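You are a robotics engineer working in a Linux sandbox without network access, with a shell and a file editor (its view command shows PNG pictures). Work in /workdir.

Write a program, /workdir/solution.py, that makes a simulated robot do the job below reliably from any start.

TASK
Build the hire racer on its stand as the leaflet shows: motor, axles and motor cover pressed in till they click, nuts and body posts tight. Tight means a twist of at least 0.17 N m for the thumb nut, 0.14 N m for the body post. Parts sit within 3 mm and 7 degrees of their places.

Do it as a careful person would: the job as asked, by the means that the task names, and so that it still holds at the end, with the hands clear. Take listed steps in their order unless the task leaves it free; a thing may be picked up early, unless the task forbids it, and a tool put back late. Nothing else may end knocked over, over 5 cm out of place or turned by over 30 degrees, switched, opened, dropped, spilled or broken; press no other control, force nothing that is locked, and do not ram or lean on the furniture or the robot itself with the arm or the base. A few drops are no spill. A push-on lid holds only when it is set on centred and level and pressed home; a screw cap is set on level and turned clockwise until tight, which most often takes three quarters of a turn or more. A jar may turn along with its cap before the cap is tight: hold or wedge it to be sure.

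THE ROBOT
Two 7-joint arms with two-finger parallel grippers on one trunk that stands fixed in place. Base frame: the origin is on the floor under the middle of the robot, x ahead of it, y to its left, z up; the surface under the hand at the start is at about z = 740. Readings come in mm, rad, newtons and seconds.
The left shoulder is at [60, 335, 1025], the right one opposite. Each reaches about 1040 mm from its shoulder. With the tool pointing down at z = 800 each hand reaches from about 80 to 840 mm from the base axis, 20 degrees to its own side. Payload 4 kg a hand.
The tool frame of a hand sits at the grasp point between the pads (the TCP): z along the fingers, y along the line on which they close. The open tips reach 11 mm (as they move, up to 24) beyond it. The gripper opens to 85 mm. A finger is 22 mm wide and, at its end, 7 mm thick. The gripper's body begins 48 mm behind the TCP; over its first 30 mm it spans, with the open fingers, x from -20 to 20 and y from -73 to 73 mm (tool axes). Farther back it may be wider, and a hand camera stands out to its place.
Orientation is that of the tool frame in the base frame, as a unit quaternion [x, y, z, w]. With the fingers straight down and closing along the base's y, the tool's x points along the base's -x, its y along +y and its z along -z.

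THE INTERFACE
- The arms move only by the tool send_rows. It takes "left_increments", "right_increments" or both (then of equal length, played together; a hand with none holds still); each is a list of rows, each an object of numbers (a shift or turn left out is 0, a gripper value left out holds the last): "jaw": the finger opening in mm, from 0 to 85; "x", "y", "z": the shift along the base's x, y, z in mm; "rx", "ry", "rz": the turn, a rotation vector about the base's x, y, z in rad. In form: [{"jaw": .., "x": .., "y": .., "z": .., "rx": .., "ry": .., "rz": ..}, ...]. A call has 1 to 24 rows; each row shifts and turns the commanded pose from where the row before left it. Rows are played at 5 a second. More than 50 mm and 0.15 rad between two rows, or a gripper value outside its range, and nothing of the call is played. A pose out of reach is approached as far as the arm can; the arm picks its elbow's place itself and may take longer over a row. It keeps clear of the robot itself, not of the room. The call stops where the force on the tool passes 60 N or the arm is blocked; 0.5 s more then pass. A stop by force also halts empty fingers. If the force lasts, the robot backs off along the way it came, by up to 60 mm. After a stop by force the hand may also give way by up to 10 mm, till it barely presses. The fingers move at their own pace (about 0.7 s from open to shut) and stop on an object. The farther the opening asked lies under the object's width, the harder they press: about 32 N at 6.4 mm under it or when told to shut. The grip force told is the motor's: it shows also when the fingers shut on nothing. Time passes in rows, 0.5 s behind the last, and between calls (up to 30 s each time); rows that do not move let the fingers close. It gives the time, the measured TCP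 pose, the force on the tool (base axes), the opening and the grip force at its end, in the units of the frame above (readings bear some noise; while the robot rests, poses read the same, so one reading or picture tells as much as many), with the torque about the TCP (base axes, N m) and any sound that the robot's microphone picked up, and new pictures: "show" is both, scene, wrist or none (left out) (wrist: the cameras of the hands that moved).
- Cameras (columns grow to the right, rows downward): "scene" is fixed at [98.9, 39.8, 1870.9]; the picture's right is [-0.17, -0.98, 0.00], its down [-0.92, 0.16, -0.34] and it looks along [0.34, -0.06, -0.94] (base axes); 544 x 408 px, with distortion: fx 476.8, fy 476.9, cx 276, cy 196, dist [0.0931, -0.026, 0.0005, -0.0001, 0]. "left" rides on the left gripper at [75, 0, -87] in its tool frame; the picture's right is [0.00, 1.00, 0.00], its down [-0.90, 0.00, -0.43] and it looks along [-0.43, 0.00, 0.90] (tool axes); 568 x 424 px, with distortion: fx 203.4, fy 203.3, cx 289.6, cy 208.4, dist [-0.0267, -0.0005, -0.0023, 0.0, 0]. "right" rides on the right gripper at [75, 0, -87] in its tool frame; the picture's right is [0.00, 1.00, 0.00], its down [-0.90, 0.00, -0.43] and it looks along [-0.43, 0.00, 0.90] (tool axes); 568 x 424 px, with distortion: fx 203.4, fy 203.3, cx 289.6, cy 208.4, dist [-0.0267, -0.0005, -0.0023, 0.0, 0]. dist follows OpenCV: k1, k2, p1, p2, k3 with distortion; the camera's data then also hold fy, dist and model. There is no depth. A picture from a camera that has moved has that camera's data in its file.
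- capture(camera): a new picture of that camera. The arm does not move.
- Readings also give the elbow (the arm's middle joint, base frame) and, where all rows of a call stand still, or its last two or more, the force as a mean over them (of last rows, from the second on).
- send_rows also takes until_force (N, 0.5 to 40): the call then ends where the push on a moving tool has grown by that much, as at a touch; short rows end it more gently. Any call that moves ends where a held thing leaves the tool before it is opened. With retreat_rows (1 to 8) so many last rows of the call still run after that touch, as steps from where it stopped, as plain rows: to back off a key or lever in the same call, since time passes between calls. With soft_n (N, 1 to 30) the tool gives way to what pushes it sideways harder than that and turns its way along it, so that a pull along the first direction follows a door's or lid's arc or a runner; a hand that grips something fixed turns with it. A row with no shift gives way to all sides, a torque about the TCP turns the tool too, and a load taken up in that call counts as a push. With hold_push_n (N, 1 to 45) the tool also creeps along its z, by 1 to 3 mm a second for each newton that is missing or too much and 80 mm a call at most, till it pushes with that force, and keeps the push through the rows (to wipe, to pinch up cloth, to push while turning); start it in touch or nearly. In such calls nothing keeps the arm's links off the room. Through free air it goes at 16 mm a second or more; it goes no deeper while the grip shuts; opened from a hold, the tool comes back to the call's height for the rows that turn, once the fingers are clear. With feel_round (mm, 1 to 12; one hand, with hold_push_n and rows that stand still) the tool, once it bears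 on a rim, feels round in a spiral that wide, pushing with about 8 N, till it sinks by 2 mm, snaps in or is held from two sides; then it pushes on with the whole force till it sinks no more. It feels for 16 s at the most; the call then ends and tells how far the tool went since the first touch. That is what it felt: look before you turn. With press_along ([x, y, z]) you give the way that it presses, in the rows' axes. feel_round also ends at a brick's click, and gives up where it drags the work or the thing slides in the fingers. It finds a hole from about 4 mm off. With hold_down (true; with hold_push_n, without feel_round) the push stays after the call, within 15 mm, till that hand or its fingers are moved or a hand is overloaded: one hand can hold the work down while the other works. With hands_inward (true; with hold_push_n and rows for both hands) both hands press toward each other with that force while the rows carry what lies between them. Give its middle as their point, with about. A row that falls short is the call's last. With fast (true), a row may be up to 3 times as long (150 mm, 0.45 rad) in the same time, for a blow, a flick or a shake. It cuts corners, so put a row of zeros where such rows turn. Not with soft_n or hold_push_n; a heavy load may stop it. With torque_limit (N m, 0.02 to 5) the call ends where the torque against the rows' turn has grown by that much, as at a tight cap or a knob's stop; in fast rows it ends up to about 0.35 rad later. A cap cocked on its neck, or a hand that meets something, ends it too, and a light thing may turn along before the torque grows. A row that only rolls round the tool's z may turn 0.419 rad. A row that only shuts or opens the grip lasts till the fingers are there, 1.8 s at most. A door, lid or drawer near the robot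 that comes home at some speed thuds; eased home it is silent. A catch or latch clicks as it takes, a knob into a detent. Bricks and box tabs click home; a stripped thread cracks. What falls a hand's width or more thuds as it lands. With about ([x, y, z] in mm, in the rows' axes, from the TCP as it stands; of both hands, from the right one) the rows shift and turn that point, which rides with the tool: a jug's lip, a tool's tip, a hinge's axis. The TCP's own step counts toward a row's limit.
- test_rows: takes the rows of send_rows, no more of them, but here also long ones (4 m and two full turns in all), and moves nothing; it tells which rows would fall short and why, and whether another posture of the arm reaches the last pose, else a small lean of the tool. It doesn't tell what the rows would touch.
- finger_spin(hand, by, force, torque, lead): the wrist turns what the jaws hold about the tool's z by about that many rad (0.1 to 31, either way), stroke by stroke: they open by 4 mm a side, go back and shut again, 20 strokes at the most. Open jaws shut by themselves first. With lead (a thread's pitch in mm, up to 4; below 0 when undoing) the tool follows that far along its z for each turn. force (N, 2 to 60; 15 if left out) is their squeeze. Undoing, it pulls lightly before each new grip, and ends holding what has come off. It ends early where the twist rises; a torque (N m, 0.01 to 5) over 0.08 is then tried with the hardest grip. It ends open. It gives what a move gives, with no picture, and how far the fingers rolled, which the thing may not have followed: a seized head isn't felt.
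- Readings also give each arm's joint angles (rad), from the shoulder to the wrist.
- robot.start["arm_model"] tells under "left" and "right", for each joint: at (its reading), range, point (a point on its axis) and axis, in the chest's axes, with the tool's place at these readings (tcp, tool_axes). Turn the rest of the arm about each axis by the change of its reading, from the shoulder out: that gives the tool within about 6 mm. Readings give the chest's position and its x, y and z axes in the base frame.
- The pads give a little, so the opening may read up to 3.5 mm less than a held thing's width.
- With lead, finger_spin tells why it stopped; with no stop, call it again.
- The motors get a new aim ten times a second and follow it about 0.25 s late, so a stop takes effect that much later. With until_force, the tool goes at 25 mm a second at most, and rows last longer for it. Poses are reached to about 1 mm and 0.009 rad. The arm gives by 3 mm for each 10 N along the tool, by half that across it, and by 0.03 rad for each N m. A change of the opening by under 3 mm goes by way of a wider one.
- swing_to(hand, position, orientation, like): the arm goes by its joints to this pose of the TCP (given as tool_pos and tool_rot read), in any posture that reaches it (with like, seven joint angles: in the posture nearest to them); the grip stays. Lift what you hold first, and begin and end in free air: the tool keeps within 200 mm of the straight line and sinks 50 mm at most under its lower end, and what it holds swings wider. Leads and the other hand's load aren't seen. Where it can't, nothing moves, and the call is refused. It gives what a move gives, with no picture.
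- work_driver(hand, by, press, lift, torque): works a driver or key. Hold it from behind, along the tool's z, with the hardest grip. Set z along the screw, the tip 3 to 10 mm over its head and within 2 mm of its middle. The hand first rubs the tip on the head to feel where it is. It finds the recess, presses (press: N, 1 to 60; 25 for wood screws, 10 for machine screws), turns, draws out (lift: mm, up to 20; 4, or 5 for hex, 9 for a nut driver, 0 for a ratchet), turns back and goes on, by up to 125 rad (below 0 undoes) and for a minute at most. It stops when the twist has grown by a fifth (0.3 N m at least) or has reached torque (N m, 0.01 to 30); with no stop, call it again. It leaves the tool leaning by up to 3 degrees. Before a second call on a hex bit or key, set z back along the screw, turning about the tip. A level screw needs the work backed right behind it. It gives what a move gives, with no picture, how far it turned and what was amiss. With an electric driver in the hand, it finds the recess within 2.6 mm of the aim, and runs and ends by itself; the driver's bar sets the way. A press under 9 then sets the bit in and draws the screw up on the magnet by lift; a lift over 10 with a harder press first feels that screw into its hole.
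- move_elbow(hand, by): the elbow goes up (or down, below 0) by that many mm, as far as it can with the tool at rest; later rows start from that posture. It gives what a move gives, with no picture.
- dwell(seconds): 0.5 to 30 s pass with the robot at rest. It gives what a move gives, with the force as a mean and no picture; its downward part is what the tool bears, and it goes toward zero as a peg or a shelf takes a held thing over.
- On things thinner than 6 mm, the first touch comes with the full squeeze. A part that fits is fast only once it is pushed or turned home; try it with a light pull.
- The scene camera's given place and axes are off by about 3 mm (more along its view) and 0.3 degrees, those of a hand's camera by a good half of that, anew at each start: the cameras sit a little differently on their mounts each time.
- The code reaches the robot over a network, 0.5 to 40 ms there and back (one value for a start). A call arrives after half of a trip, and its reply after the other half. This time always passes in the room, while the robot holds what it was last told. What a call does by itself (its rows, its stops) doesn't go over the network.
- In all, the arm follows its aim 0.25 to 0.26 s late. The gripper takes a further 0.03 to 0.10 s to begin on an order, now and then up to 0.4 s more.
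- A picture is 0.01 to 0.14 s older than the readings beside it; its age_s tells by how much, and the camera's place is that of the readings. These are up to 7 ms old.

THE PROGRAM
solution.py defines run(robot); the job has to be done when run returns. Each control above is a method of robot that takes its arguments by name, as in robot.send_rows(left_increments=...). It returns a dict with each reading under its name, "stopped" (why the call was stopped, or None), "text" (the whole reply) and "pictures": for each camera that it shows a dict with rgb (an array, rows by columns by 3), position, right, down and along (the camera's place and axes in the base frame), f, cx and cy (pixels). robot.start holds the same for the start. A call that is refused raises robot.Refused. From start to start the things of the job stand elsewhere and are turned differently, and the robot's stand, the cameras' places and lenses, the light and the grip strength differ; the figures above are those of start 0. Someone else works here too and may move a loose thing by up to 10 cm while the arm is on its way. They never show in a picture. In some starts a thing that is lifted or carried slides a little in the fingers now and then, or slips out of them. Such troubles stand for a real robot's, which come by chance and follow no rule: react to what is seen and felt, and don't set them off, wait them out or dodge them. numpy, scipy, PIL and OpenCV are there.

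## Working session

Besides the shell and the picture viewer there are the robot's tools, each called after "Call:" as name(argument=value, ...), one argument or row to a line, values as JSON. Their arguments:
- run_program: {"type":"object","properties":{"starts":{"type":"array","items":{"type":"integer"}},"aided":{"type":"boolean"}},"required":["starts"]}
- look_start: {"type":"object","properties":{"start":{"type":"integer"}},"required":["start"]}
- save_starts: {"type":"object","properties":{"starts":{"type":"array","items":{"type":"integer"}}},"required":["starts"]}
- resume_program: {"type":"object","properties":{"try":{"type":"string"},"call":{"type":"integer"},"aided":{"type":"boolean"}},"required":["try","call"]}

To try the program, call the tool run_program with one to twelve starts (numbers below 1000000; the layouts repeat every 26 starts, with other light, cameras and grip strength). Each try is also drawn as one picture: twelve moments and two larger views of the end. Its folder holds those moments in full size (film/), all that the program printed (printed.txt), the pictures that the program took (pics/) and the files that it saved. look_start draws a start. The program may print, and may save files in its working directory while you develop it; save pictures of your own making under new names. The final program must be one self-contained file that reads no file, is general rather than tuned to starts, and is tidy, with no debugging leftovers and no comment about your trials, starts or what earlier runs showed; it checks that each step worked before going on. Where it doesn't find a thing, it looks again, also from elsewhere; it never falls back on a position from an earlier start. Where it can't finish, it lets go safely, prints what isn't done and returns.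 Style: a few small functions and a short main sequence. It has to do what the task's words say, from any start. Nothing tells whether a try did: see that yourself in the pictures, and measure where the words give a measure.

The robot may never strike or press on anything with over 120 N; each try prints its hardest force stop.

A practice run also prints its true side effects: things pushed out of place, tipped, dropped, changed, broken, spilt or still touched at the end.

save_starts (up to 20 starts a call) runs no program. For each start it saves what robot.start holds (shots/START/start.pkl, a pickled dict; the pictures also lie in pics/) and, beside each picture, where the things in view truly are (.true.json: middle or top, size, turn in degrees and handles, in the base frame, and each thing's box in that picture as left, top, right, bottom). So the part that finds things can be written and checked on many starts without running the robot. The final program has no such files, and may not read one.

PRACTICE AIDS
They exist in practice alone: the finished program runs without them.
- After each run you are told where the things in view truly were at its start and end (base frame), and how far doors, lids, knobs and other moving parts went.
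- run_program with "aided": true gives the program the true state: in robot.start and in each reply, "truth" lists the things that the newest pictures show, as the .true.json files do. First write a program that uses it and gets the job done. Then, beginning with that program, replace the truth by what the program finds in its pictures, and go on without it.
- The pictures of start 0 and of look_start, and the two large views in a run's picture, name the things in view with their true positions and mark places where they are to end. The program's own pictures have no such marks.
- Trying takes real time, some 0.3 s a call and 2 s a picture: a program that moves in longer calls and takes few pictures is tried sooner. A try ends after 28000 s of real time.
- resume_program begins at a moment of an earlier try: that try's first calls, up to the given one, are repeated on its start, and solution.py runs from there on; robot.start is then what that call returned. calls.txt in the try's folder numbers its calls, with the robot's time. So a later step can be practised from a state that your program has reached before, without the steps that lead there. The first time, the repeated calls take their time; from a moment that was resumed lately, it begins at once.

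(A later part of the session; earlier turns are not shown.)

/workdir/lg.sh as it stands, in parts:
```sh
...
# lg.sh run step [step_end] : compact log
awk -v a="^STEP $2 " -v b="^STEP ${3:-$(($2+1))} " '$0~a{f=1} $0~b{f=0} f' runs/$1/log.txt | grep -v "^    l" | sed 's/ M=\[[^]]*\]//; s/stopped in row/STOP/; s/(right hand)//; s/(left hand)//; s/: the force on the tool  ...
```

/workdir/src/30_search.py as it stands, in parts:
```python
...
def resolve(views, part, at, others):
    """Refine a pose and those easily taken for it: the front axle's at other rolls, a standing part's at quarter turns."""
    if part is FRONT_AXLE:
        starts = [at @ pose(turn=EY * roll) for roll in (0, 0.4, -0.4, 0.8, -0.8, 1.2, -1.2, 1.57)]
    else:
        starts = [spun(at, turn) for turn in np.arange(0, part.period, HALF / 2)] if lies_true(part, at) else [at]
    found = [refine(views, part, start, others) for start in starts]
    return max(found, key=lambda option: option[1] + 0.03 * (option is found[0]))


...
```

```bash
cd /workdir; for s in 300 302 117 211; do echo == $s; grep -E "TROUBLE|CRASH|^END|FINAL|calibrate|seek \(|confirm \(|GRASP|heard|off_seat|holds_fast|pick_up|follow_slide" runs/029_start$s/log.txt | sed 's/ F=.*heard/ heard/; s/ ([0-9.]*s)//; s/front axle/FA/g' | cut -c1-150 | grep -vE "battery|receiver|bumper" | head -64; done
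```

```text
== 300
  calibrate: right mount [0.7 1.4 6.7 -0.2 0.1 0.1] car [619.9 -100.3 740.0 0.0 0.0 90.0]
  calibrate: left mount [1.2 -2.1 -2.1 0.0 -0.2 -0.1] car [619.9 -99.8 740.0 0.0 0.0 90.0]
  confirm: True FA [461.5 -195.2 765.6 -0.2 -180.0 0.0] err=[-0.5 -0.2 -0.4] yaw -0.6 truetilt 8
  GRASP left tool [461.5 -195.2 785.1 89.9 0.0] wrist 0.6 w 16 open 32 end [650.0 375.0 765.4 -95.6 95.6 47.5]
  pick_up: width 16.1 marks 195
  follow_slide: moved [0.0 0.0 0.0 0.0 0.0 0.0] err=[-0.5 -0.1 -0.3] yaw -0.3 truetilt 54
  seek: FA [650.6 375.4 765.6 -94.5 94.2 48.9] err=[0.6 0.4 -0.4] yaw 0.1 truetilt 56
  confirm: True FA [650.3 376.1 765.6 127.8 -126.8 0.0] err=[0.3 1.1 -0.4] yaw 3.7 truetilt 56
  GRASP left tool [650.3 376.1 785.1 -179.5 0.0] wrist 0.1 w 16 open 32 end [575.0 400.0 765.4 -95.6 95.6 47.5]
TROUBLE t=252 call 109: the fingers missed the FA
  seek: FA [651.7 378.3 765.6 69.6 -69.1 69.6] err=[-0.3 0.3 -0.4] yaw 0.4 truetilt 84
  confirm: True FA [651.6 378.1 765.6 69.6 -69.1 69.6] err=[-0.4 0.1 -0.4] yaw 0.4 truetilt 84
  GRASP left tool [651.6 378.1 785.1 -179.6 0.0] wrist 0.1 w 11.6 open 27.6 end [575.0 400.0 765.4 -14.6 -35.3 -43.4]
  pick_up: width 11.9 marks 164
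  follow_slide: moved [0.0 0.0 0.0 -0.0 0.0 -0.0] err=[-0.5 -0.1 -0.1] yaw 0.2 truetilt 37
  seek: FA [577.0 397.8 765.9 40.7 -17.1 129.6] err=[-0.0 -0.2 -0.1] yaw -0.3 truetilt 31
  confirm: True FA [577.0 397.6 766.1 52.6 -22.4 125.9] err=[-0.0 -0.4 0.1] yaw -0.4 truetilt 31
  GRASP left tool [583.6 385.1 779.5 -140.3 46.7] wrist -0.6 w 16 open 32 end [600.0 325.0 765.6 0.0 0.0 45.0]
TROUBLE t=460 call 198: the fingers missed the FA
  seek: FA [574.8 400.0 765.8 50.7 121.3 -23.9] err=[-0.2 0.0 -0.2] yaw -0.3 truetilt 51
  confirm: True FA [575.0 399.9 766.0 49.9 119.1 -24.6] err=[-0.0 -0.1 -0.0] yaw -0.1 truetilt 51
  GRASP left tool [580.2 388.9 781.2 -139.3 38.8] wrist -0.6 w 11.6 open 27.6 end [650.0 375.0 765.4 -14.6 35.3 43.4]
  pick_up: width 12.2 marks 235
  follow_slide: moved [0.0 0.0 0.0 0.0 0.0 0.0] err=[-0.3 0.3 -0.1] yaw 0.0 truetilt 141
  seek: FA [650.2 375.3 765.7 -45.9 -19.1 -128.3] err=[0.2 0.3 -0.3] yaw 0.1 truetilt 140
  confirm: True FA [650.0 375.1 765.9 -44.4 -18.3 -128.8] err=[-0.0 0.1 -0.1] yaw 0.1 truetilt 140
  GRASP left tool [655.2 380.3 783.8 135.1 22.6] wrist 0.9 w 16 open 32 end [625.0 325.0 765.6 0.0 0.0 -90.0]
  pick_up: width 16.3 marks 266
  follow_slide: moved [0.0 0.0 0.0 0.0 0.0 0.0] err=[-0.0 0.4 0.2] yaw -0.2 truetilt 175
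  seek: FA [625.2 333.4 765.6 -19.9 -19.9 -88.6] err=[0.2 0.4 -0.4] yaw -0.2 truetilt 157
  confirm: True FA [624.6 333.4 766.0 -20.1 -20.6 -88.4] err=[-0.4 0.4 0.0] yaw -0.1 truetilt 157
  GRASP left tool [624.6 341.9 783.5 179.8 26.0] wrist 0.0 w 16 open 32 end [625.0 325.0 765.6 0.0 0.0 -90.0]
  pick_up: width 16.1 marks 260
  follow_slide: moved [0.0 0.0 0.0 -0.0 0.0 -0.0] err=[-0.6 0.2 0.2] yaw -0.2 truetilt 178
  seek: FA [626.5 321.8 765.6 -0.0 -0.0 89.8] err=[0.5 -0.2 -0.4] yaw -0.2 truetilt 171
  confirm: True FA [626.3 321.6 765.6 -0.0 -0.0 89.7] err=[0.3 -0.4 -0.4] yaw -0.3 truetilt 171
  GRASP left tool [626.3 321.6 785.1 179.7 0.0] wrist -0.0 w 16 open 32 end [619.9 8.2 792.0 0.0 0.0 90.0]
  pick_up: width 16.3 marks 232
  follow_slide: moved [0.0 0.0 0.0 0.0 0.0 0.0] err=[-0.6 0.0 -0.4] yaw 0.0 truetilt 176
  off_seat: [ 0.2 -0.1 14.7]
  off_seat: [-0.  -0.6  3.8]
  off_seat: [-0.  -0.6  3.8]
  off_seat: [-0.2 -1.7 -2.6]
  off_seat: [-0.2 -1.7 -2.6]
  holds_fast: False load -11.45 weight 0.75
  off_seat: [-0.2 -1.7 -2.7]
  follow_slide: moved [0.2 0.6 2.0 0.2 0.1 -0.3] err=[0.1 0.3 0.2] yaw -0.1 truetilt 180
  off_seat: [-0.2 -0.8 -0.5]
  off_seat: [-0.2 -0.8 -0.5]
  off_seat: [-0.5 -1.8 -2.7]
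  off_seat: [-0.5 -1.8 -2.7]
  holds_fast: False load -11.98 weight 0.72
  off_seat: [-0.5 -1.7 -2.7]
  follow_slide: moved [0.0 0.7 2.1 0.4 0.1 -0.0] err=[-0.2 0.5 -0.5] yaw 0.2 truetilt 180
TROUBLE t=888 call 421: the FA won't go in
  confirm: True FA [625.7 326.9 765.7 127.7 -126.9 0.0] err=[-0.3 -0.1 -0.3] yaw -0.1 truetilt 174
  GRASP left tool [625.7 326.9 785.1 -179.6 0.0] wrist -0.0 w 16 open 32 end [650.0 400.0 765.4 -95.6 95.6 47.5]
  pick_up: width 16.1 marks 132
  follow_slide: moved [0.0 0.0 0.0 0.0 -0.0 -0.0] err=[1.5 0.0 -0.2] yaw -0.4 truetilt 129
  seek: FA [649.1 402.0 765.6 -99.0 99.1 43.7] err=[0.1 0.0 -0.4] yaw -0.3 truetilt 132
TROUBLE t=1002 call 471: the left hand didn't get through: stopped in row 17 (left hand): the arm was blocked (upper arm on something outside); the co
END t=1002 call 471 cpu 403
== 302
  calibrate: right mount [1.3 -0.6 1.7 -0.3 -0.0 -0.2] car [420.0 -100.2 740.0 0.0 0.0 90.0]
  calibrate: left mount [-1.7 1.8 -1.7 0.1 -0.0 -0.1] car [419.8 -99.9 740.0 0.0 0.0 90.0]
  GRASP left tool [273.8 -3.2 771.6 105.5 0.0] wrist 0.3 w 47 open 63 end [450.0 175.0 740.0 0.0 0.0 90.0]
TROUBLE t=130 call 64: the fingers met something on their way down
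  GRASP left tool [531.5 13.7 769.5 70.6 0.0] wrist 1.3 w 12 open 28 end [525.0 125.0 740.0 -0.0 -0.0 -135.0]
  pick_up: width 12.0 marks 139
  follow_slide: moved [0.0 0.0 0.0 0.0 0.0 0.0] err=[-0.1 0.7 -0.6] yaw -0.1 truetilt 0
  confirm: True FA [270.2 -218.2 765.6 -10.9 179.7 0.0] err=[0.2 -0.2 -0.4] yaw 83.0 truetilt 8
  GRASP right tool [270.2 -218.2 788.9 96.9 0.0] wrist -2.0 w 16 open 32 end [250.0 -100.0 765.4 -161.2 0.0 80.0]
  pick_up: width 16.3 marks 188
  follow_slide: moved [0.0 0.0 0.0 0.0 0.0 0.0] err=[-0.2 0.2 -0.4] yaw -0.1 truetilt 59
TROUBLE t=350 call 181: the FA wasn't found
  GRASP right tool [315.6 51.2 771.6 -77.9 0.0] wrist 0.8 w 47 open 63 end [275.0 -100.0 740.0 0.0 0.0 0.0]
  pick_up: width 46.6 marks 178
  follow_slide: moved [0.0 0.0 0.0 0.0 0.0 0.0] err=[-0.1 -0.0 -0.2] yaw 0.1 truetilt 0
TROUBLE t=550 call 269: the FA wasn't found
TROUBLE t=713 call 337: the FA wasn't found
END t=713 call 337 cpu 321
== 117
  calibrate: right mount [0.6 0.2 2.4 -0.1 -0.0 -0.0] car [469.8 -0.2 740.0 0.0 0.0 90.1]
  calibrate: left mount [1.3 -0.7 0.4 -0.1 -0.1 -0.1] car [469.8 -0.1 740.0 0.0 0.0 89.8]
  GRASP left tool [401.0 178.6 769.5 66.9 0.0] wrist 1.5 w 12 open 16.4 end [325.0 75.0 740.0 0.0 0.0 179.8]
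  pick_up: width 12.0 marks 169
  follow_slide: moved [0.0 0.0 0.0 0.0 0.0 0.0] err=[0.1 0.4 -0.3] yaw 0.2 truetilt 0
  GRASP left tool [579.3 134.3 771.8 175.8 0.0] wrist -0.3 w 34 open 50 end [425.0 225.0 740.0 0.0 0.0 179.8]
  pick_up: width 34.1 marks 82
  follow_slide: moved [0.0 0.0 0.0 0.0 0.0 0.0] err=[0.2 0.8 -0.3] yaw 0.5 truetilt 1
  confirm: True FA [317.2 -129.1 765.6 -179.0 19.0 -0.0] err=[-0.8 -0.1 -0.4] yaw 2.2 truetilt 8
  GRASP left tool [317.2 -129.1 785.1 77.9 0.0] wrist 0.7 w 16 open 32 end [550.0 500.0 765.4 -95.6 -95.6 -47.5]
  pick_up: width 16.0 marks 223
  follow_slide: moved [0.0 0.0 0.0 0.0 0.0 0.0] err=[0.0 0.3 -0.0] yaw 0.4 truetilt 53
  seek: FA [549.9 499.9 765.5 -96.1 96.0 47.0] err=[-0.1 -0.1 -0.5] yaw -0.1 truetilt 52
  confirm: True FA [550.0 500.1 766.2 -96.2 95.7 46.9] err=[-0.0 0.1 0.2] yaw -0.4 truetilt 52
  GRASP left tool [540.6 506.0 782.2 -166.1 34.6] wrist 0.1 w 11.6 open 27.6 end [300.0 -150.0 765.4 29.2 29.2 -86.5]
  pick_up: width 11.8 marks 232
  follow_slide: moved [0.0 0.0 0.0 0.0 -0.0 -0.0] err=[1.0 0.4 0.2] yaw 4.9 truetilt 143
  seek: FA [296.5 -159.9 765.6 76.2 64.5 -76.2] err=[-0.5 2.1 9.6] yaw 80.5 truetilt 89
  seek: FA [296.4 -160.3 765.6 76.0 64.7 -76.0] err=[-0.6 1.7 9.6] yaw 80.8 truetilt 89
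  confirm: True FA [296.4 -160.3 765.6 76.0 64.7 -76.0] err=[-0.6 1.7 9.6] yaw 80.8 truetilt 89
  GRASP right tool [296.4 -160.3 785.1 -9.2 0.0] wrist 2.3 w 11.6 open 27.6 end [300.0 -100.0 765.4 43.5 18.0 -129.2]
  pick_up: width 12.2 marks 133
  follow_slide: moved [8.6 -0.1 0.2 0.0 0.0 5.8] err=[-0.5 1.1 0.2] yaw -3.4 truetilt 145
  seek: FA [299.3 -101.7 765.7 14.9 -34.7 45.5] err=[0.3 0.3 -0.3] yaw 0.2 truetilt 142
  confirm: True FA [299.9 -102.9 766.8 14.4 -32.6 45.4] err=[0.9 -0.9 0.8] yaw -0.1 truetilt 142
  GRASP left tool [300.5 -116.6 780.7 146.4 44.6] wrist -0.5 w 16 open 32 end [375.0 300.0 765.6 0.0 0.0 134.8]
TROUBLE t=655 call 304: the left hand can't reach that far
  confirm: True FA [300.1 -102.8 766.6 14.1 -32.3 45.4] err=[1.1 -0.8 0.6] yaw -0.2 truetilt 142
  GRASP left tool [301.5 -111.7 783.9 146.3 27.3] wrist -0.5 w 16 open 32 end [375.0 300.0 765.6 0.0 0.0 134.8]
  pick_up: width 15.9 marks 261
  follow_slide: moved [0.0 0.0 0.0 -0.0 0.0 -0.0] err=[1.1 1.8 0.1] yaw -0.2 truetilt 177
  seek: FA [372.0 300.5 765.6 0.0 -0.0 -45.3] err=[0.0 0.5 -0.4] yaw -0.3 truetilt 174
  confirm: True FA [372.0 300.2 765.6 -0.0 -0.0 -45.3] err=[-0.0 0.2 -0.4] yaw -0.3 truetilt 174
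  GRASP left tool [372.0 300.2 785.1 -135.3 0.0] wrist -0.9 w 16 open 32 end [470.1 107.9 792.0 -0.0 -0.0 -90.2]
  pick_up: width 15.9 marks 247
  follow_slide: moved [0.0 0.0 0.0 -0.0 0.0 -0.0] err=[-0.3 -0.2 -0.9] yaw 0.2 truetilt 179
  off_seat: [ 0.7 -0.1 -0.7]
  off_seat: [ 0.7 -0.1 -0.7]
  off_seat: [  1.    2.9 -13.8]
  off_seat: [  1.    2.9 -13.8]
  holds_fast: False load 1.38 weight 0.91
  off_seat: [  1.2   0.8 -13.2]
TROUBLE t=794 call 385: the FA has shifted in the fingers
TROUBLE t=802 call 390: the FA has shifted in the fingers
  confirm: True FA [373.6 297.8 765.6 -0.0 -0.0 -45.1] err=[0.6 -0.2 -0.4] yaw -0.1 truetilt 180
  GRASP left tool [373.6 297.8 785.1 -135.1 0.0] wrist -0.9 w 16 open 32 end [470.1 108.3 792.0 -0.0 -0.0 -90.1]
  pick_up: width 15.7 marks 241
  follow_slide: moved [0.0 0.0 0.0 0.0 0.0 -0.0] err=[-0.3 -0.4 -0.9] yaw -0.0 truetilt 179
  off_seat: [ 0.1  0.4 -0.8]
  off_seat: [ 0.1  0.4 -0.8]
  off_seat: [  0.6   3.1 -15.5]
  off_seat: [  0.6   3.1 -15.5]
  holds_fast: False load 1.03 weight 0.77
  off_seat: [ -0.2   1.8 -15.1]
TROUBLE t=841 call 424: the FA has shifted in the fingers
END t=841 call 424 cpu 312
== 211
  calibrate: right mount [-1.8 -2.0 0.1 -0.1 -0.2 -0.0] car [570.0 49.7 740.0 0.0 0.0 89.9]
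  calibrate: left mount [0.3 0.4 2.6 -0.1 0.1 0.1] car [569.9 50.1 740.0 0.0 0.0 89.9]
  GRASP left tool [668.6 148.3 772.9 91.6 0.0] wrist 1.2 w 41.5 open 52.5 end [500.0 350.0 740.0 0.0 0.0 89.9]
  pick_up: width 42.0 marks 191
  follow_slide: moved [0.0 0.0 0.0 0.0 0.0 0.0] err=[1.1 0.3 -0.1] yaw -0.3 truetilt 0
  confirm: True FA [431.3 -26.9 765.6 178.2 -25.7 0.0] err=[-0.7 0.1 -0.4] yaw -80.3 truetilt 8
  GRASP right tool [431.3 -26.9 785.1 -106.4 0.0] wrist 0.6 w 16 open 32 end [400.0 -100.0 765.4 134.7 -55.8 66.9]
  pick_up: width 16.3 marks 207
  follow_slide: moved [0.0 0.0 0.0 0.0 0.0 0.0] err=[0.2 0.0 -0.2] yaw -0.3 truetilt 57
  seek: FA [400.2 -101.2 765.7 49.3 119.6 -24.3] err=[0.2 -0.2 -0.3] yaw 0.4 truetilt 53
  confirm: True FA [400.2 -101.2 766.1 49.5 119.2 -24.3] err=[0.2 -0.2 0.1] yaw 0.5 truetilt 53
  GRASP right tool [402.8 -114.1 780.5 -142.3 42.4] wrist 0.1 w 11.6 open 27.6 end [400.0 -25.0 765.4 43.5 18.0 -129.2]
  pick_up: width 12.1 marks 277
  follow_slide: moved [0.0 0.0 0.0 0.0 0.0 0.0] err=[0.3 0.8 1.1] yaw -0.1 truetilt 142
    . 156 t=318 r 1r [2.9 0.2 -29.7 -0.01] [85.0]  -> [401.3 -8.5 801.0 146.1 54.8] heard: thud
TROUBLE t=478 call 224: the FA wasn't found
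TROUBLE t=650 call 292: the FA wasn't found
TROUBLE t=821 call 358: the FA wasn't found
TROUBLE t=997 call 425: the FA wasn't found
END t=997 call 425 cpu 525
```

```bash
cd /workdir; ls; wc -l src/*; cat build.sh
```

```text
ba.py
build.sh
chassis.pkl
dev.py
drops.py
e1.py
ed.py
exp.py
exp0.py
exp1.py
exp2.py
exp3.py
exp4.py
exp5.py
exp6.py
exp7.py
exp8.py
exp9.py
explib.py
final_v1.py
fitc.py
fitp.py
inhand.py
ins.sh
lg.sh
lib0.py
log.txt
mont.py
mt.py
noise.py
off.py
pics
pl.py
reg.py
runs
shots
show.py
solution.py
src
src_0430
src_0600
src_0700
start0
steps.py
t.py
t10.py
t11.py
t12.py
t13.py
t14.py
t15.py
t16.py
t17.py
t18.py
t19.py
t2.py
t20.py
t21.py
t22.py
t23.py
t3.py
t4.py
t5.py
t6.py
t7.py
t8.py
t9.py
tr.sh
truth.py
v
   196 src/10_geometry.py
   176 src/20_vision.py
   138 src/25_kit.py
   215 src/30_search.py
   139 src/35_fallen.py
   163 src/40_hand.py
   227 src/50_bench.py
   408 src/60_grasp.py
   246 src/70_build.py
    88 src/90_main.py
    84 src/dbg.py
    60 src/dbg_run.py
  2140 total
#!/bin/bash
# build.sh exp.py : experiment;  build.sh dev : main with logging;  build.sh : final
cd /workdir
if [ -z "$1" ]; then cat src/[0-9]*.py > solution.py
elif [ "$1" = dev ]; then cat src/[0-9]*.py src/dbg.py src/dbg_run.py > solution.py
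else cat src/[0-9]*.py src/dbg.py $1 > solution.py; fi
python3 -c "import ast;ast.parse(open('solution.py').read())" && python3 solution.py; date
```

```bash
cd /workdir; cat src/70_build.py src/90_main.py
```

```text
# ---------------------------------------------------------------- building

PROBES = ((0, 0), (1, 0), (-1, 0), (0, 0), (2, 0), (-2, 0), (0, 1.2), (0, -1.2), (3, 0), (-3, 0))
STROKE = 2 * WRIST_RANGE


def follow_car(bench, view, others):
    """The chassis has a little play on its stand: take up where it is now."""
    for slack, reaches in (((1, 1, 0, 0, 0, 0.01), (2.5, 1.5)), ((8, 8, 0, 0, 0, 0.05), (12, 6, 3, 1.5))):
        car, share = fit([view], CHASSIS, bench.car, slack, others, reaches)
        if share > 0.3:
            bench.car = car
            return


def off_seat(bench, hand, seat):
    """Where the held part is, as seen from its seat."""
    return (inverse(bench.car @ seat) @ hand.at @ hand.hold.at)[:3, 3]


def take_aim(bench, hand, hover):
    """Look how the part sits in the fingers and how the chassis stands. The dark brace shows only against the table."""
    hold, part = hand.hold, hand.hold.thing.part
    bench.travel(hand, hand.within_reach(hover @ pose(55 * EX * (part is BRACE))))
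    view = hand.look()
    follow_slide(hold, view, bench.scene())
    follow_car(bench, view, [(part.shape, view.tool @ hold.at)] + [body for body in bench.scene() if body[0] is not CHASSIS])


def work_in(bench, hand, seat, mouth):
    """Push the held part on for as long as it sinks, and feel round if it then still bears on a rim."""
    height, before = off_seat(bench, hand, seat)[2], np.inf
    while mouth < height < before - 2:
        hand.push(5)
        height, before = off_seat(bench, hand, seat)[2], height
    if height > mouth and hand.clicks < 1:
        hand.push(8, 3, feel_round=3)


def pushed_home(hand, part):
    """Push the held part down; one that has a catch must be heard to click."""
    for force in (20, 35) if part.catch else (6,):
        hand.push(force)
        if not part.catch or hand.clicks > 0:
            return True
    return False


def holds_fast(hand, weight):
    """Try the held part with a light pull; if it holds, the hand goes back."""
    was = hand.at
    hand.settle(shifted(was, 5 * UP), 1.5)
    hand.send([STILL] * 3)
    fast = hand.load > weight + 1.8
    if fast:
        hand.go(was, 2)
    return fast


def insert(bench, hand, seat, mouth):
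    """Lower the held part till it touches, work it past the mouth of its seat and push it home.

    It is offered time after time, with a slightly different aim. The front axle looks the same both ways up: if it
    goes right down its studs and doesn't click, it is laid aside and taken to be upside down.
    """
    hold, part = hand.hold, hand.hold.thing.part
    entry = next((height for height in range(50, 0, -1)
                  if clearance([(part.shape, bench.car @ shifted(seat, UP * height))], bench.racer(), 3) < 3), 0)
    hover = entry + 18 + AERIAL_SLIDE * (part is AERIAL)

    def aim(height, probe=(0, 0)):
        return bench.car @ shifted(seat, UP * height) @ inverse(hold.at) @ pose((*probe, 0))

    mute = 0
    for probe in itertools.takewhile(lambda _: mute < 2 or part is not FRONT_AXLE, PROBES):
        take_aim(bench, hand, aim(hover))
        weight = hand.load
        if room_to_leave(bench, aim(0), hold.width, None) < -2:
            break
        for height in (hover,) * (part is BRACE) + (entry + 5, entry + 1):
            hand.go(aim(height, probe), 10)
        hand.go(aim(-3, probe), 1.5, until_force=3)
        if part not in (MOTOR, REAR_AXLE):
            work_in(bench, hand, seat, mouth)
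        *beside, height = off_seat(bench, hand, seat)
        if (hand.clicks > 0 or -6 < height <= mouth and np.hypot(*beside) < 4.5) and pushed_home(hand, part):
            return
        mute += off_seat(bench, hand, seat)[2] < 4
        if off_seat(bench, hand, seat)[2] < 12 and holds_fast(hand, weight):
            return
        hand.go(shifted(hand.at, UP * (hover - off_seat(bench, hand, seat)[2])), 5)
    if mute and part is FRONT_AXLE:
        recover(bench)
        hold.thing.at = hold.thing.at @ pose(turn=EY * HALF)
    raise Trouble(f"the {part.name} won't go in")


def sits(bench, part, at, seat, proud):
    """Whether a part at this pose is in its seat, or at most proud above it."""
    off = inverse(bench.car @ seat) @ at
    turn = np.hypot(np.hypot(*off[:2, 2]), wrap(yaw_of(off), part.period) * (part.period != ROUND))
    return max(np.hypot(*off[:2, 3]), off[2, 3] - proud, 25 * turn) < 3


def is_seated(bench, hand, part, tool, seat, proud=0.0):
    """Look at a part that was let go at its seat, and again from other sides if it doesn't seem to sit right."""
    others = [body for body in bench.scene() if body[0] is not part.shape]
    slack = (0.3, 0.3, 4, 0, 0, 0) if part in (NUT, POST) else (1.5, 1.5, 1.5, 0.04, 0.04, 0.03)
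    for count in (1, 3):
        at, share = fit(close_views(bench, hand, tool, count), part.shape, bench.car @ seat, slack, others,
                        (8, 4, 2, 1.5) if part is AERIAL else (4, 2, 1.5))
        if share > 0.25 and sits(bench, part, at, seat, proud):
            return True
    return False


def leave(bench, hand, thing, seat, proud=0.0):
    """Let go of a part at its seat, make sure that it sits there, and note it as built."""
    tool, thing.at = hand.at, bench.car @ seat
    if thing.part is BUMPER:  # or the finger behind it would open against the front axle
        hand.go(shifted(tool, 2 * bench.car[:3, 0]))
    let_go(bench, hand)
    thing.sure = True
    if not (thing.part.catch and hand.clicks > 0 or is_seated(bench, hand, thing.part, tool, seat, proud)):
        seek(bench, thing)
        if not sits(bench, thing.part, thing.at, seat, proud):
            raise Trouble(f"the {thing.part.name} doesn't sit right")
    hand.clicks -= bool(thing.part.catch)
    bench.things.remove(thing)
    bench.built.append((thing.part.shape, seat))


def press_in(bench, part, place):
    """Set a part into its place and press it home."""
    hand, seat = fetch(bench, part, place)
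    insert(bench, hand, seat, part.catch or 4.5)
    leave(bench, hand, hand.hold.thing, seat)


def press_on(bench, seat):
    """Press with the shut fingers on the middle of a built part."""
    point = (bench.car @ seat)[:3, 3] + UP * (pad(0)[2, 3] + 40)
    hand = min(bench.hands, key=lambda hand: hand.strain(hand.upright(point)) + (hand is not bench.hand))
    above = hand.upright(point, wrap(hand.wrist(level(*point, yaw_of(bench.car)) @ DOWN), HALF))
    bench.travel(hand, above, jaw=0)
    hand.go(shifted(above, -35 * UP), 2, until_force=3)
    hand.push(20)
    hand.go(above, 10)


def secure_catches(bench):
    """While a click is missing, press on the parts with a catch, the last first, as far as the cover leaves them free."""
    for part, seat in ((part, seat) for shape, seat in bench.built[::-1] for part in KIT if part.shape is shape and part.catch):
        if sum(hand.clicks for hand in bench.hands) < 0:
            press_on(bench, seat)
        if part is COVER:
            break
    if sum(hand.clicks for hand in bench.hands) < 0:
        print("one catch wasn't heard to take")
    for hand in bench.hands:
        hand.clicks = 0


def wound_back(bench, hand, part, place):
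    """The hand round a nut or post at its place, with the wrist ready for a whole stroke."""
    _, width, point = part.pinches[0]
    return hand.upright(apply(bench.car, place) + UP * (point[2] + 1 + pad(width)[2, 3]), -hand.sign * WRIST_RANGE)


def stroke(bench, hand, part, place, jaw, angle, step, torque):
    """Wind the wrist back, grip afresh and turn. True if the twist has risen to the torque."""
    hand.jaw(part.pinches[0][1] + 9)
    hand.turn(-WRIST_RANGE - hand.sign * (hand.roll + wrap(hand.wrist(hand.at) - hand.roll)))
    hand.settle(wound_back(bench, hand, part, place), 1.2)
    hand.jaw(jaw)
    return "torque" in (hand.turn(angle, step, sink=angle / 8, torque_limit=torque) or "")


def run_down(bench, hand, part, place, strokes):
    """Spin a nut or post down its stud with a light grip."""
    for _ in range(strokes):
        if stroke(bench, hand, part, place, part.pinches[0][1] - 2, STROKE, 0.41, 0.08):
            break


def start_thread(bench, part, place, strokes):
    """Set a nut or post on its stud, turn it under a light push till the thread takes, and run it some way down."""
    hand, seat = fetch(bench, part, place)
    thing = hand.hold.thing
    seat = pose(place, UP * (yaw_of(wound_back(bench, hand, part, place) @ hand.hold.at) - yaw_of(bench.car)))
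    insert(bench, hand, seat, 6.5)
    hand.turn(2, 0.14, hold_push_n=4)
    hand.turn(STROKE - 2, 0.3, hold_push_n=4, torque_limit=0.1)
    hand.hold = None
    run_down(bench, hand, part, place, strokes)
    leave(bench, hand, thing, pose(place), proud=5)


def tighten(bench, part, place, torque, strokes):
    """Run a nut or post home, turn it with the hardest grip till the twist has reached the torque, and then a little more."""
    hand = min(bench.hands, key=lambda hand: hand.strain(wound_back(bench, hand, part, place)) + (hand is not bench.hand))
    reach_in(bench, hand, wound_back(bench, hand, part, place), part.pinches[0][1] + 9)
    run_down(bench, hand, part, place, strokes)
    if not any(stroke(bench, hand, part, place, 0, 2.3, 0.1, 1.08 * torque) for _ in range(10)):
        raise Trouble(f"the {part.name} won't tighten")
    stroke(bench, hand, part, place, 0, 1.1, 0.05, 1.6 * torque)
    tool = hand.at
    let_go(bench, hand)
    if not is_seated(bench, hand, part, tool, pose(place)):
        raise Trouble(f"the {part.name} isn't down")


def place_to_leave(bench, hand):
    """A free place for what the hand holds: a good one if it can reach one, else with the thing turned as it is."""
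    hold, thing = hand.hold, hand.hold.thing
    now = flattened(thing.part, hand.at @ hold.at)
    as_held = ([shifted(now, (spot - now)[:3, 3] * (1, 1, 0))] for spot in bench.free_places(thing.part, [now]))
    for poses in itertools.chain(itertools.islice(good_places(bench, thing), 12), as_held):
        cost, index = min((end_cost(bench, hand, thing, hold.at, hold.width, at), index) for index, at in enumerate(poses))
        if np.isfinite(cost) and clearance([(thing.part.shape, poses[index])], bench.scene(thing), 30) >= 30:
            return poses[index]
    raise Trouble(f"there is no place for the {thing.part.name}")


def empty_hand(bench):
    """What the working hand still holds goes back on the table, unless it sticks. Returns the thing if it has to be sought."""
    hand = bench.hand
    hold, was = hand.hold, hand.at
    if hold and hand.width > 1.5:
        hold.width = hand.width
        if not hand.go(hand.within_reach(shifted(was, 30 * UP)), 5, until_force=8):
            return put_down(bench, hand, place_to_leave(bench, hand))
        hand.go(shifted(was, -3 * UP), 2, until_force=20)
    if hold:
        hold.thing.at = hand.at @ hold.at
    let_go(bench, hand)
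    return hold and hold.thing


def recover(bench):
    """Get ready for a fresh start after a trouble."""
    fallen = empty_hand(bench)
    if fallen:
        seek(bench, fallen)


# ---------------------------------------------------------------- the job

NEAR_NUT, FAR_NUT, NEAR_POST, FAR_POST = (-50, 59.5, 62), (-50, -59.5, 62), (148, 30, 53), (148, -30, 53)
NUT_TORQUE, POST_TORQUE = 0.17, 0.14

# The leaflet's steps. One nut alone would tip the brace, so both are run most of the way down before either is tightened;
# tightening one then eases the other, so each is tightened twice.
STEPS = [
    (press_in, BATTERY, (-50, 0, DECK)),
    (press_in, MOTOR, (-110, 0.8, 52)),
    (press_in, REAR_AXLE, (-147, 0.3, 54)),
    (press_in, COVER, (-127, 0, 71.5)),
    (press_in, RECEIVER, (16, -31, DECK)),
    (press_in, CONTROLLER, (16, 29, DECK)),
    (press_in, TRANSPONDER, (62, 43, DECK)),
    (press_in, SERVO, (72, 0, DECK)),
    (press_in, BRACE, (-50, 0, 58)),
    (start_thread, NUT, NEAR_NUT, 3),
    (start_thread, NUT, FAR_NUT, 3),
    (tighten, NUT, FAR_NUT, NUT_TORQUE, 2),
    (tighten, NUT, NEAR_NUT, NUT_TORQUE, 2),
    (tighten, NUT, FAR_NUT, NUT_TORQUE, 0),
    (tighten, NUT, NEAR_NUT, NUT_TORQUE, 0),
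    (press_in, FRONT_AXLE, (108, 0, 52)),
    (press_in, BUMPER, (148, 0, DECK)),
    (start_thread, POST, NEAR_POST, 2),
    (tighten, POST, NEAR_POST, POST_TORQUE, 2),
    (start_thread, POST, FAR_POST, 2),
    (tighten, POST, FAR_POST, POST_TORQUE, 2),
    (press_in, AERIAL, (60, -43, DECK)),
]


def get_ready(bench):
    """Look over the table, from other sides again if need be, and set up both cameras."""
    for hand in bench.hands:
        hand.swing(hand.upright((400, 420 * hand.sign, 1040), 2.7))
    for wrist in (2.7, 0.0, -2.7):
        try:
            left, right = (survey(hand, wrist) for hand in bench.hands)
            find_fixtures(bench, left + right)
            return take_stock(bench, calibrate(bench, bench.hands[1], right) + calibrate(bench, bench.hands[0], left))
        except Trouble as trouble:
            print(f"{trouble}; looking again")
            if bench.car is not None:
                bench.travel(bench.hand, bench.hand.home)
    raise Trouble("the work wasn't found")


def persist(bench, action, part, place, *more):
    """Do one step, starting it afresh after each trouble."""
    for hand in bench.hands:
        hand.missed = []
    for attempt in range(8):
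        try:
            if attempt:
                recover(bench)
            secure_catches(bench)
            return action(bench, part, place, *more)
        except Trouble as trouble:
            print(f"{trouble}; trying again")
    raise Trouble(f"the {part.name} can't be fitted")


def stand_clear(bench):
    """End with empty fingers, well above the racer."""
    empty_hand(bench)
    bench.travel(bench.hand, bench.hand.within_reach(bench.hand.upright(apply(bench.car, 300 * UP))), jaw=85)


def run(robot):
    bench, todo = Bench(robot), list(STEPS)
    try:
        get_ready(bench)
        while todo:
            persist(bench, *todo[0])
            todo.pop(0)
        secure_catches(bench)
        print("the racer is built")
    except (Trouble, robot.Refused) as trouble:
        print(f"{trouble}; not done: {', '.join(dict.fromkeys(step[1].name for step in todo))}")
    try:
        if bench.car is not None:
            stand_clear(bench)
    except (Trouble, robot.Refused) as trouble:
        print(f"the hand couldn't be cleared: {trouble}")
```

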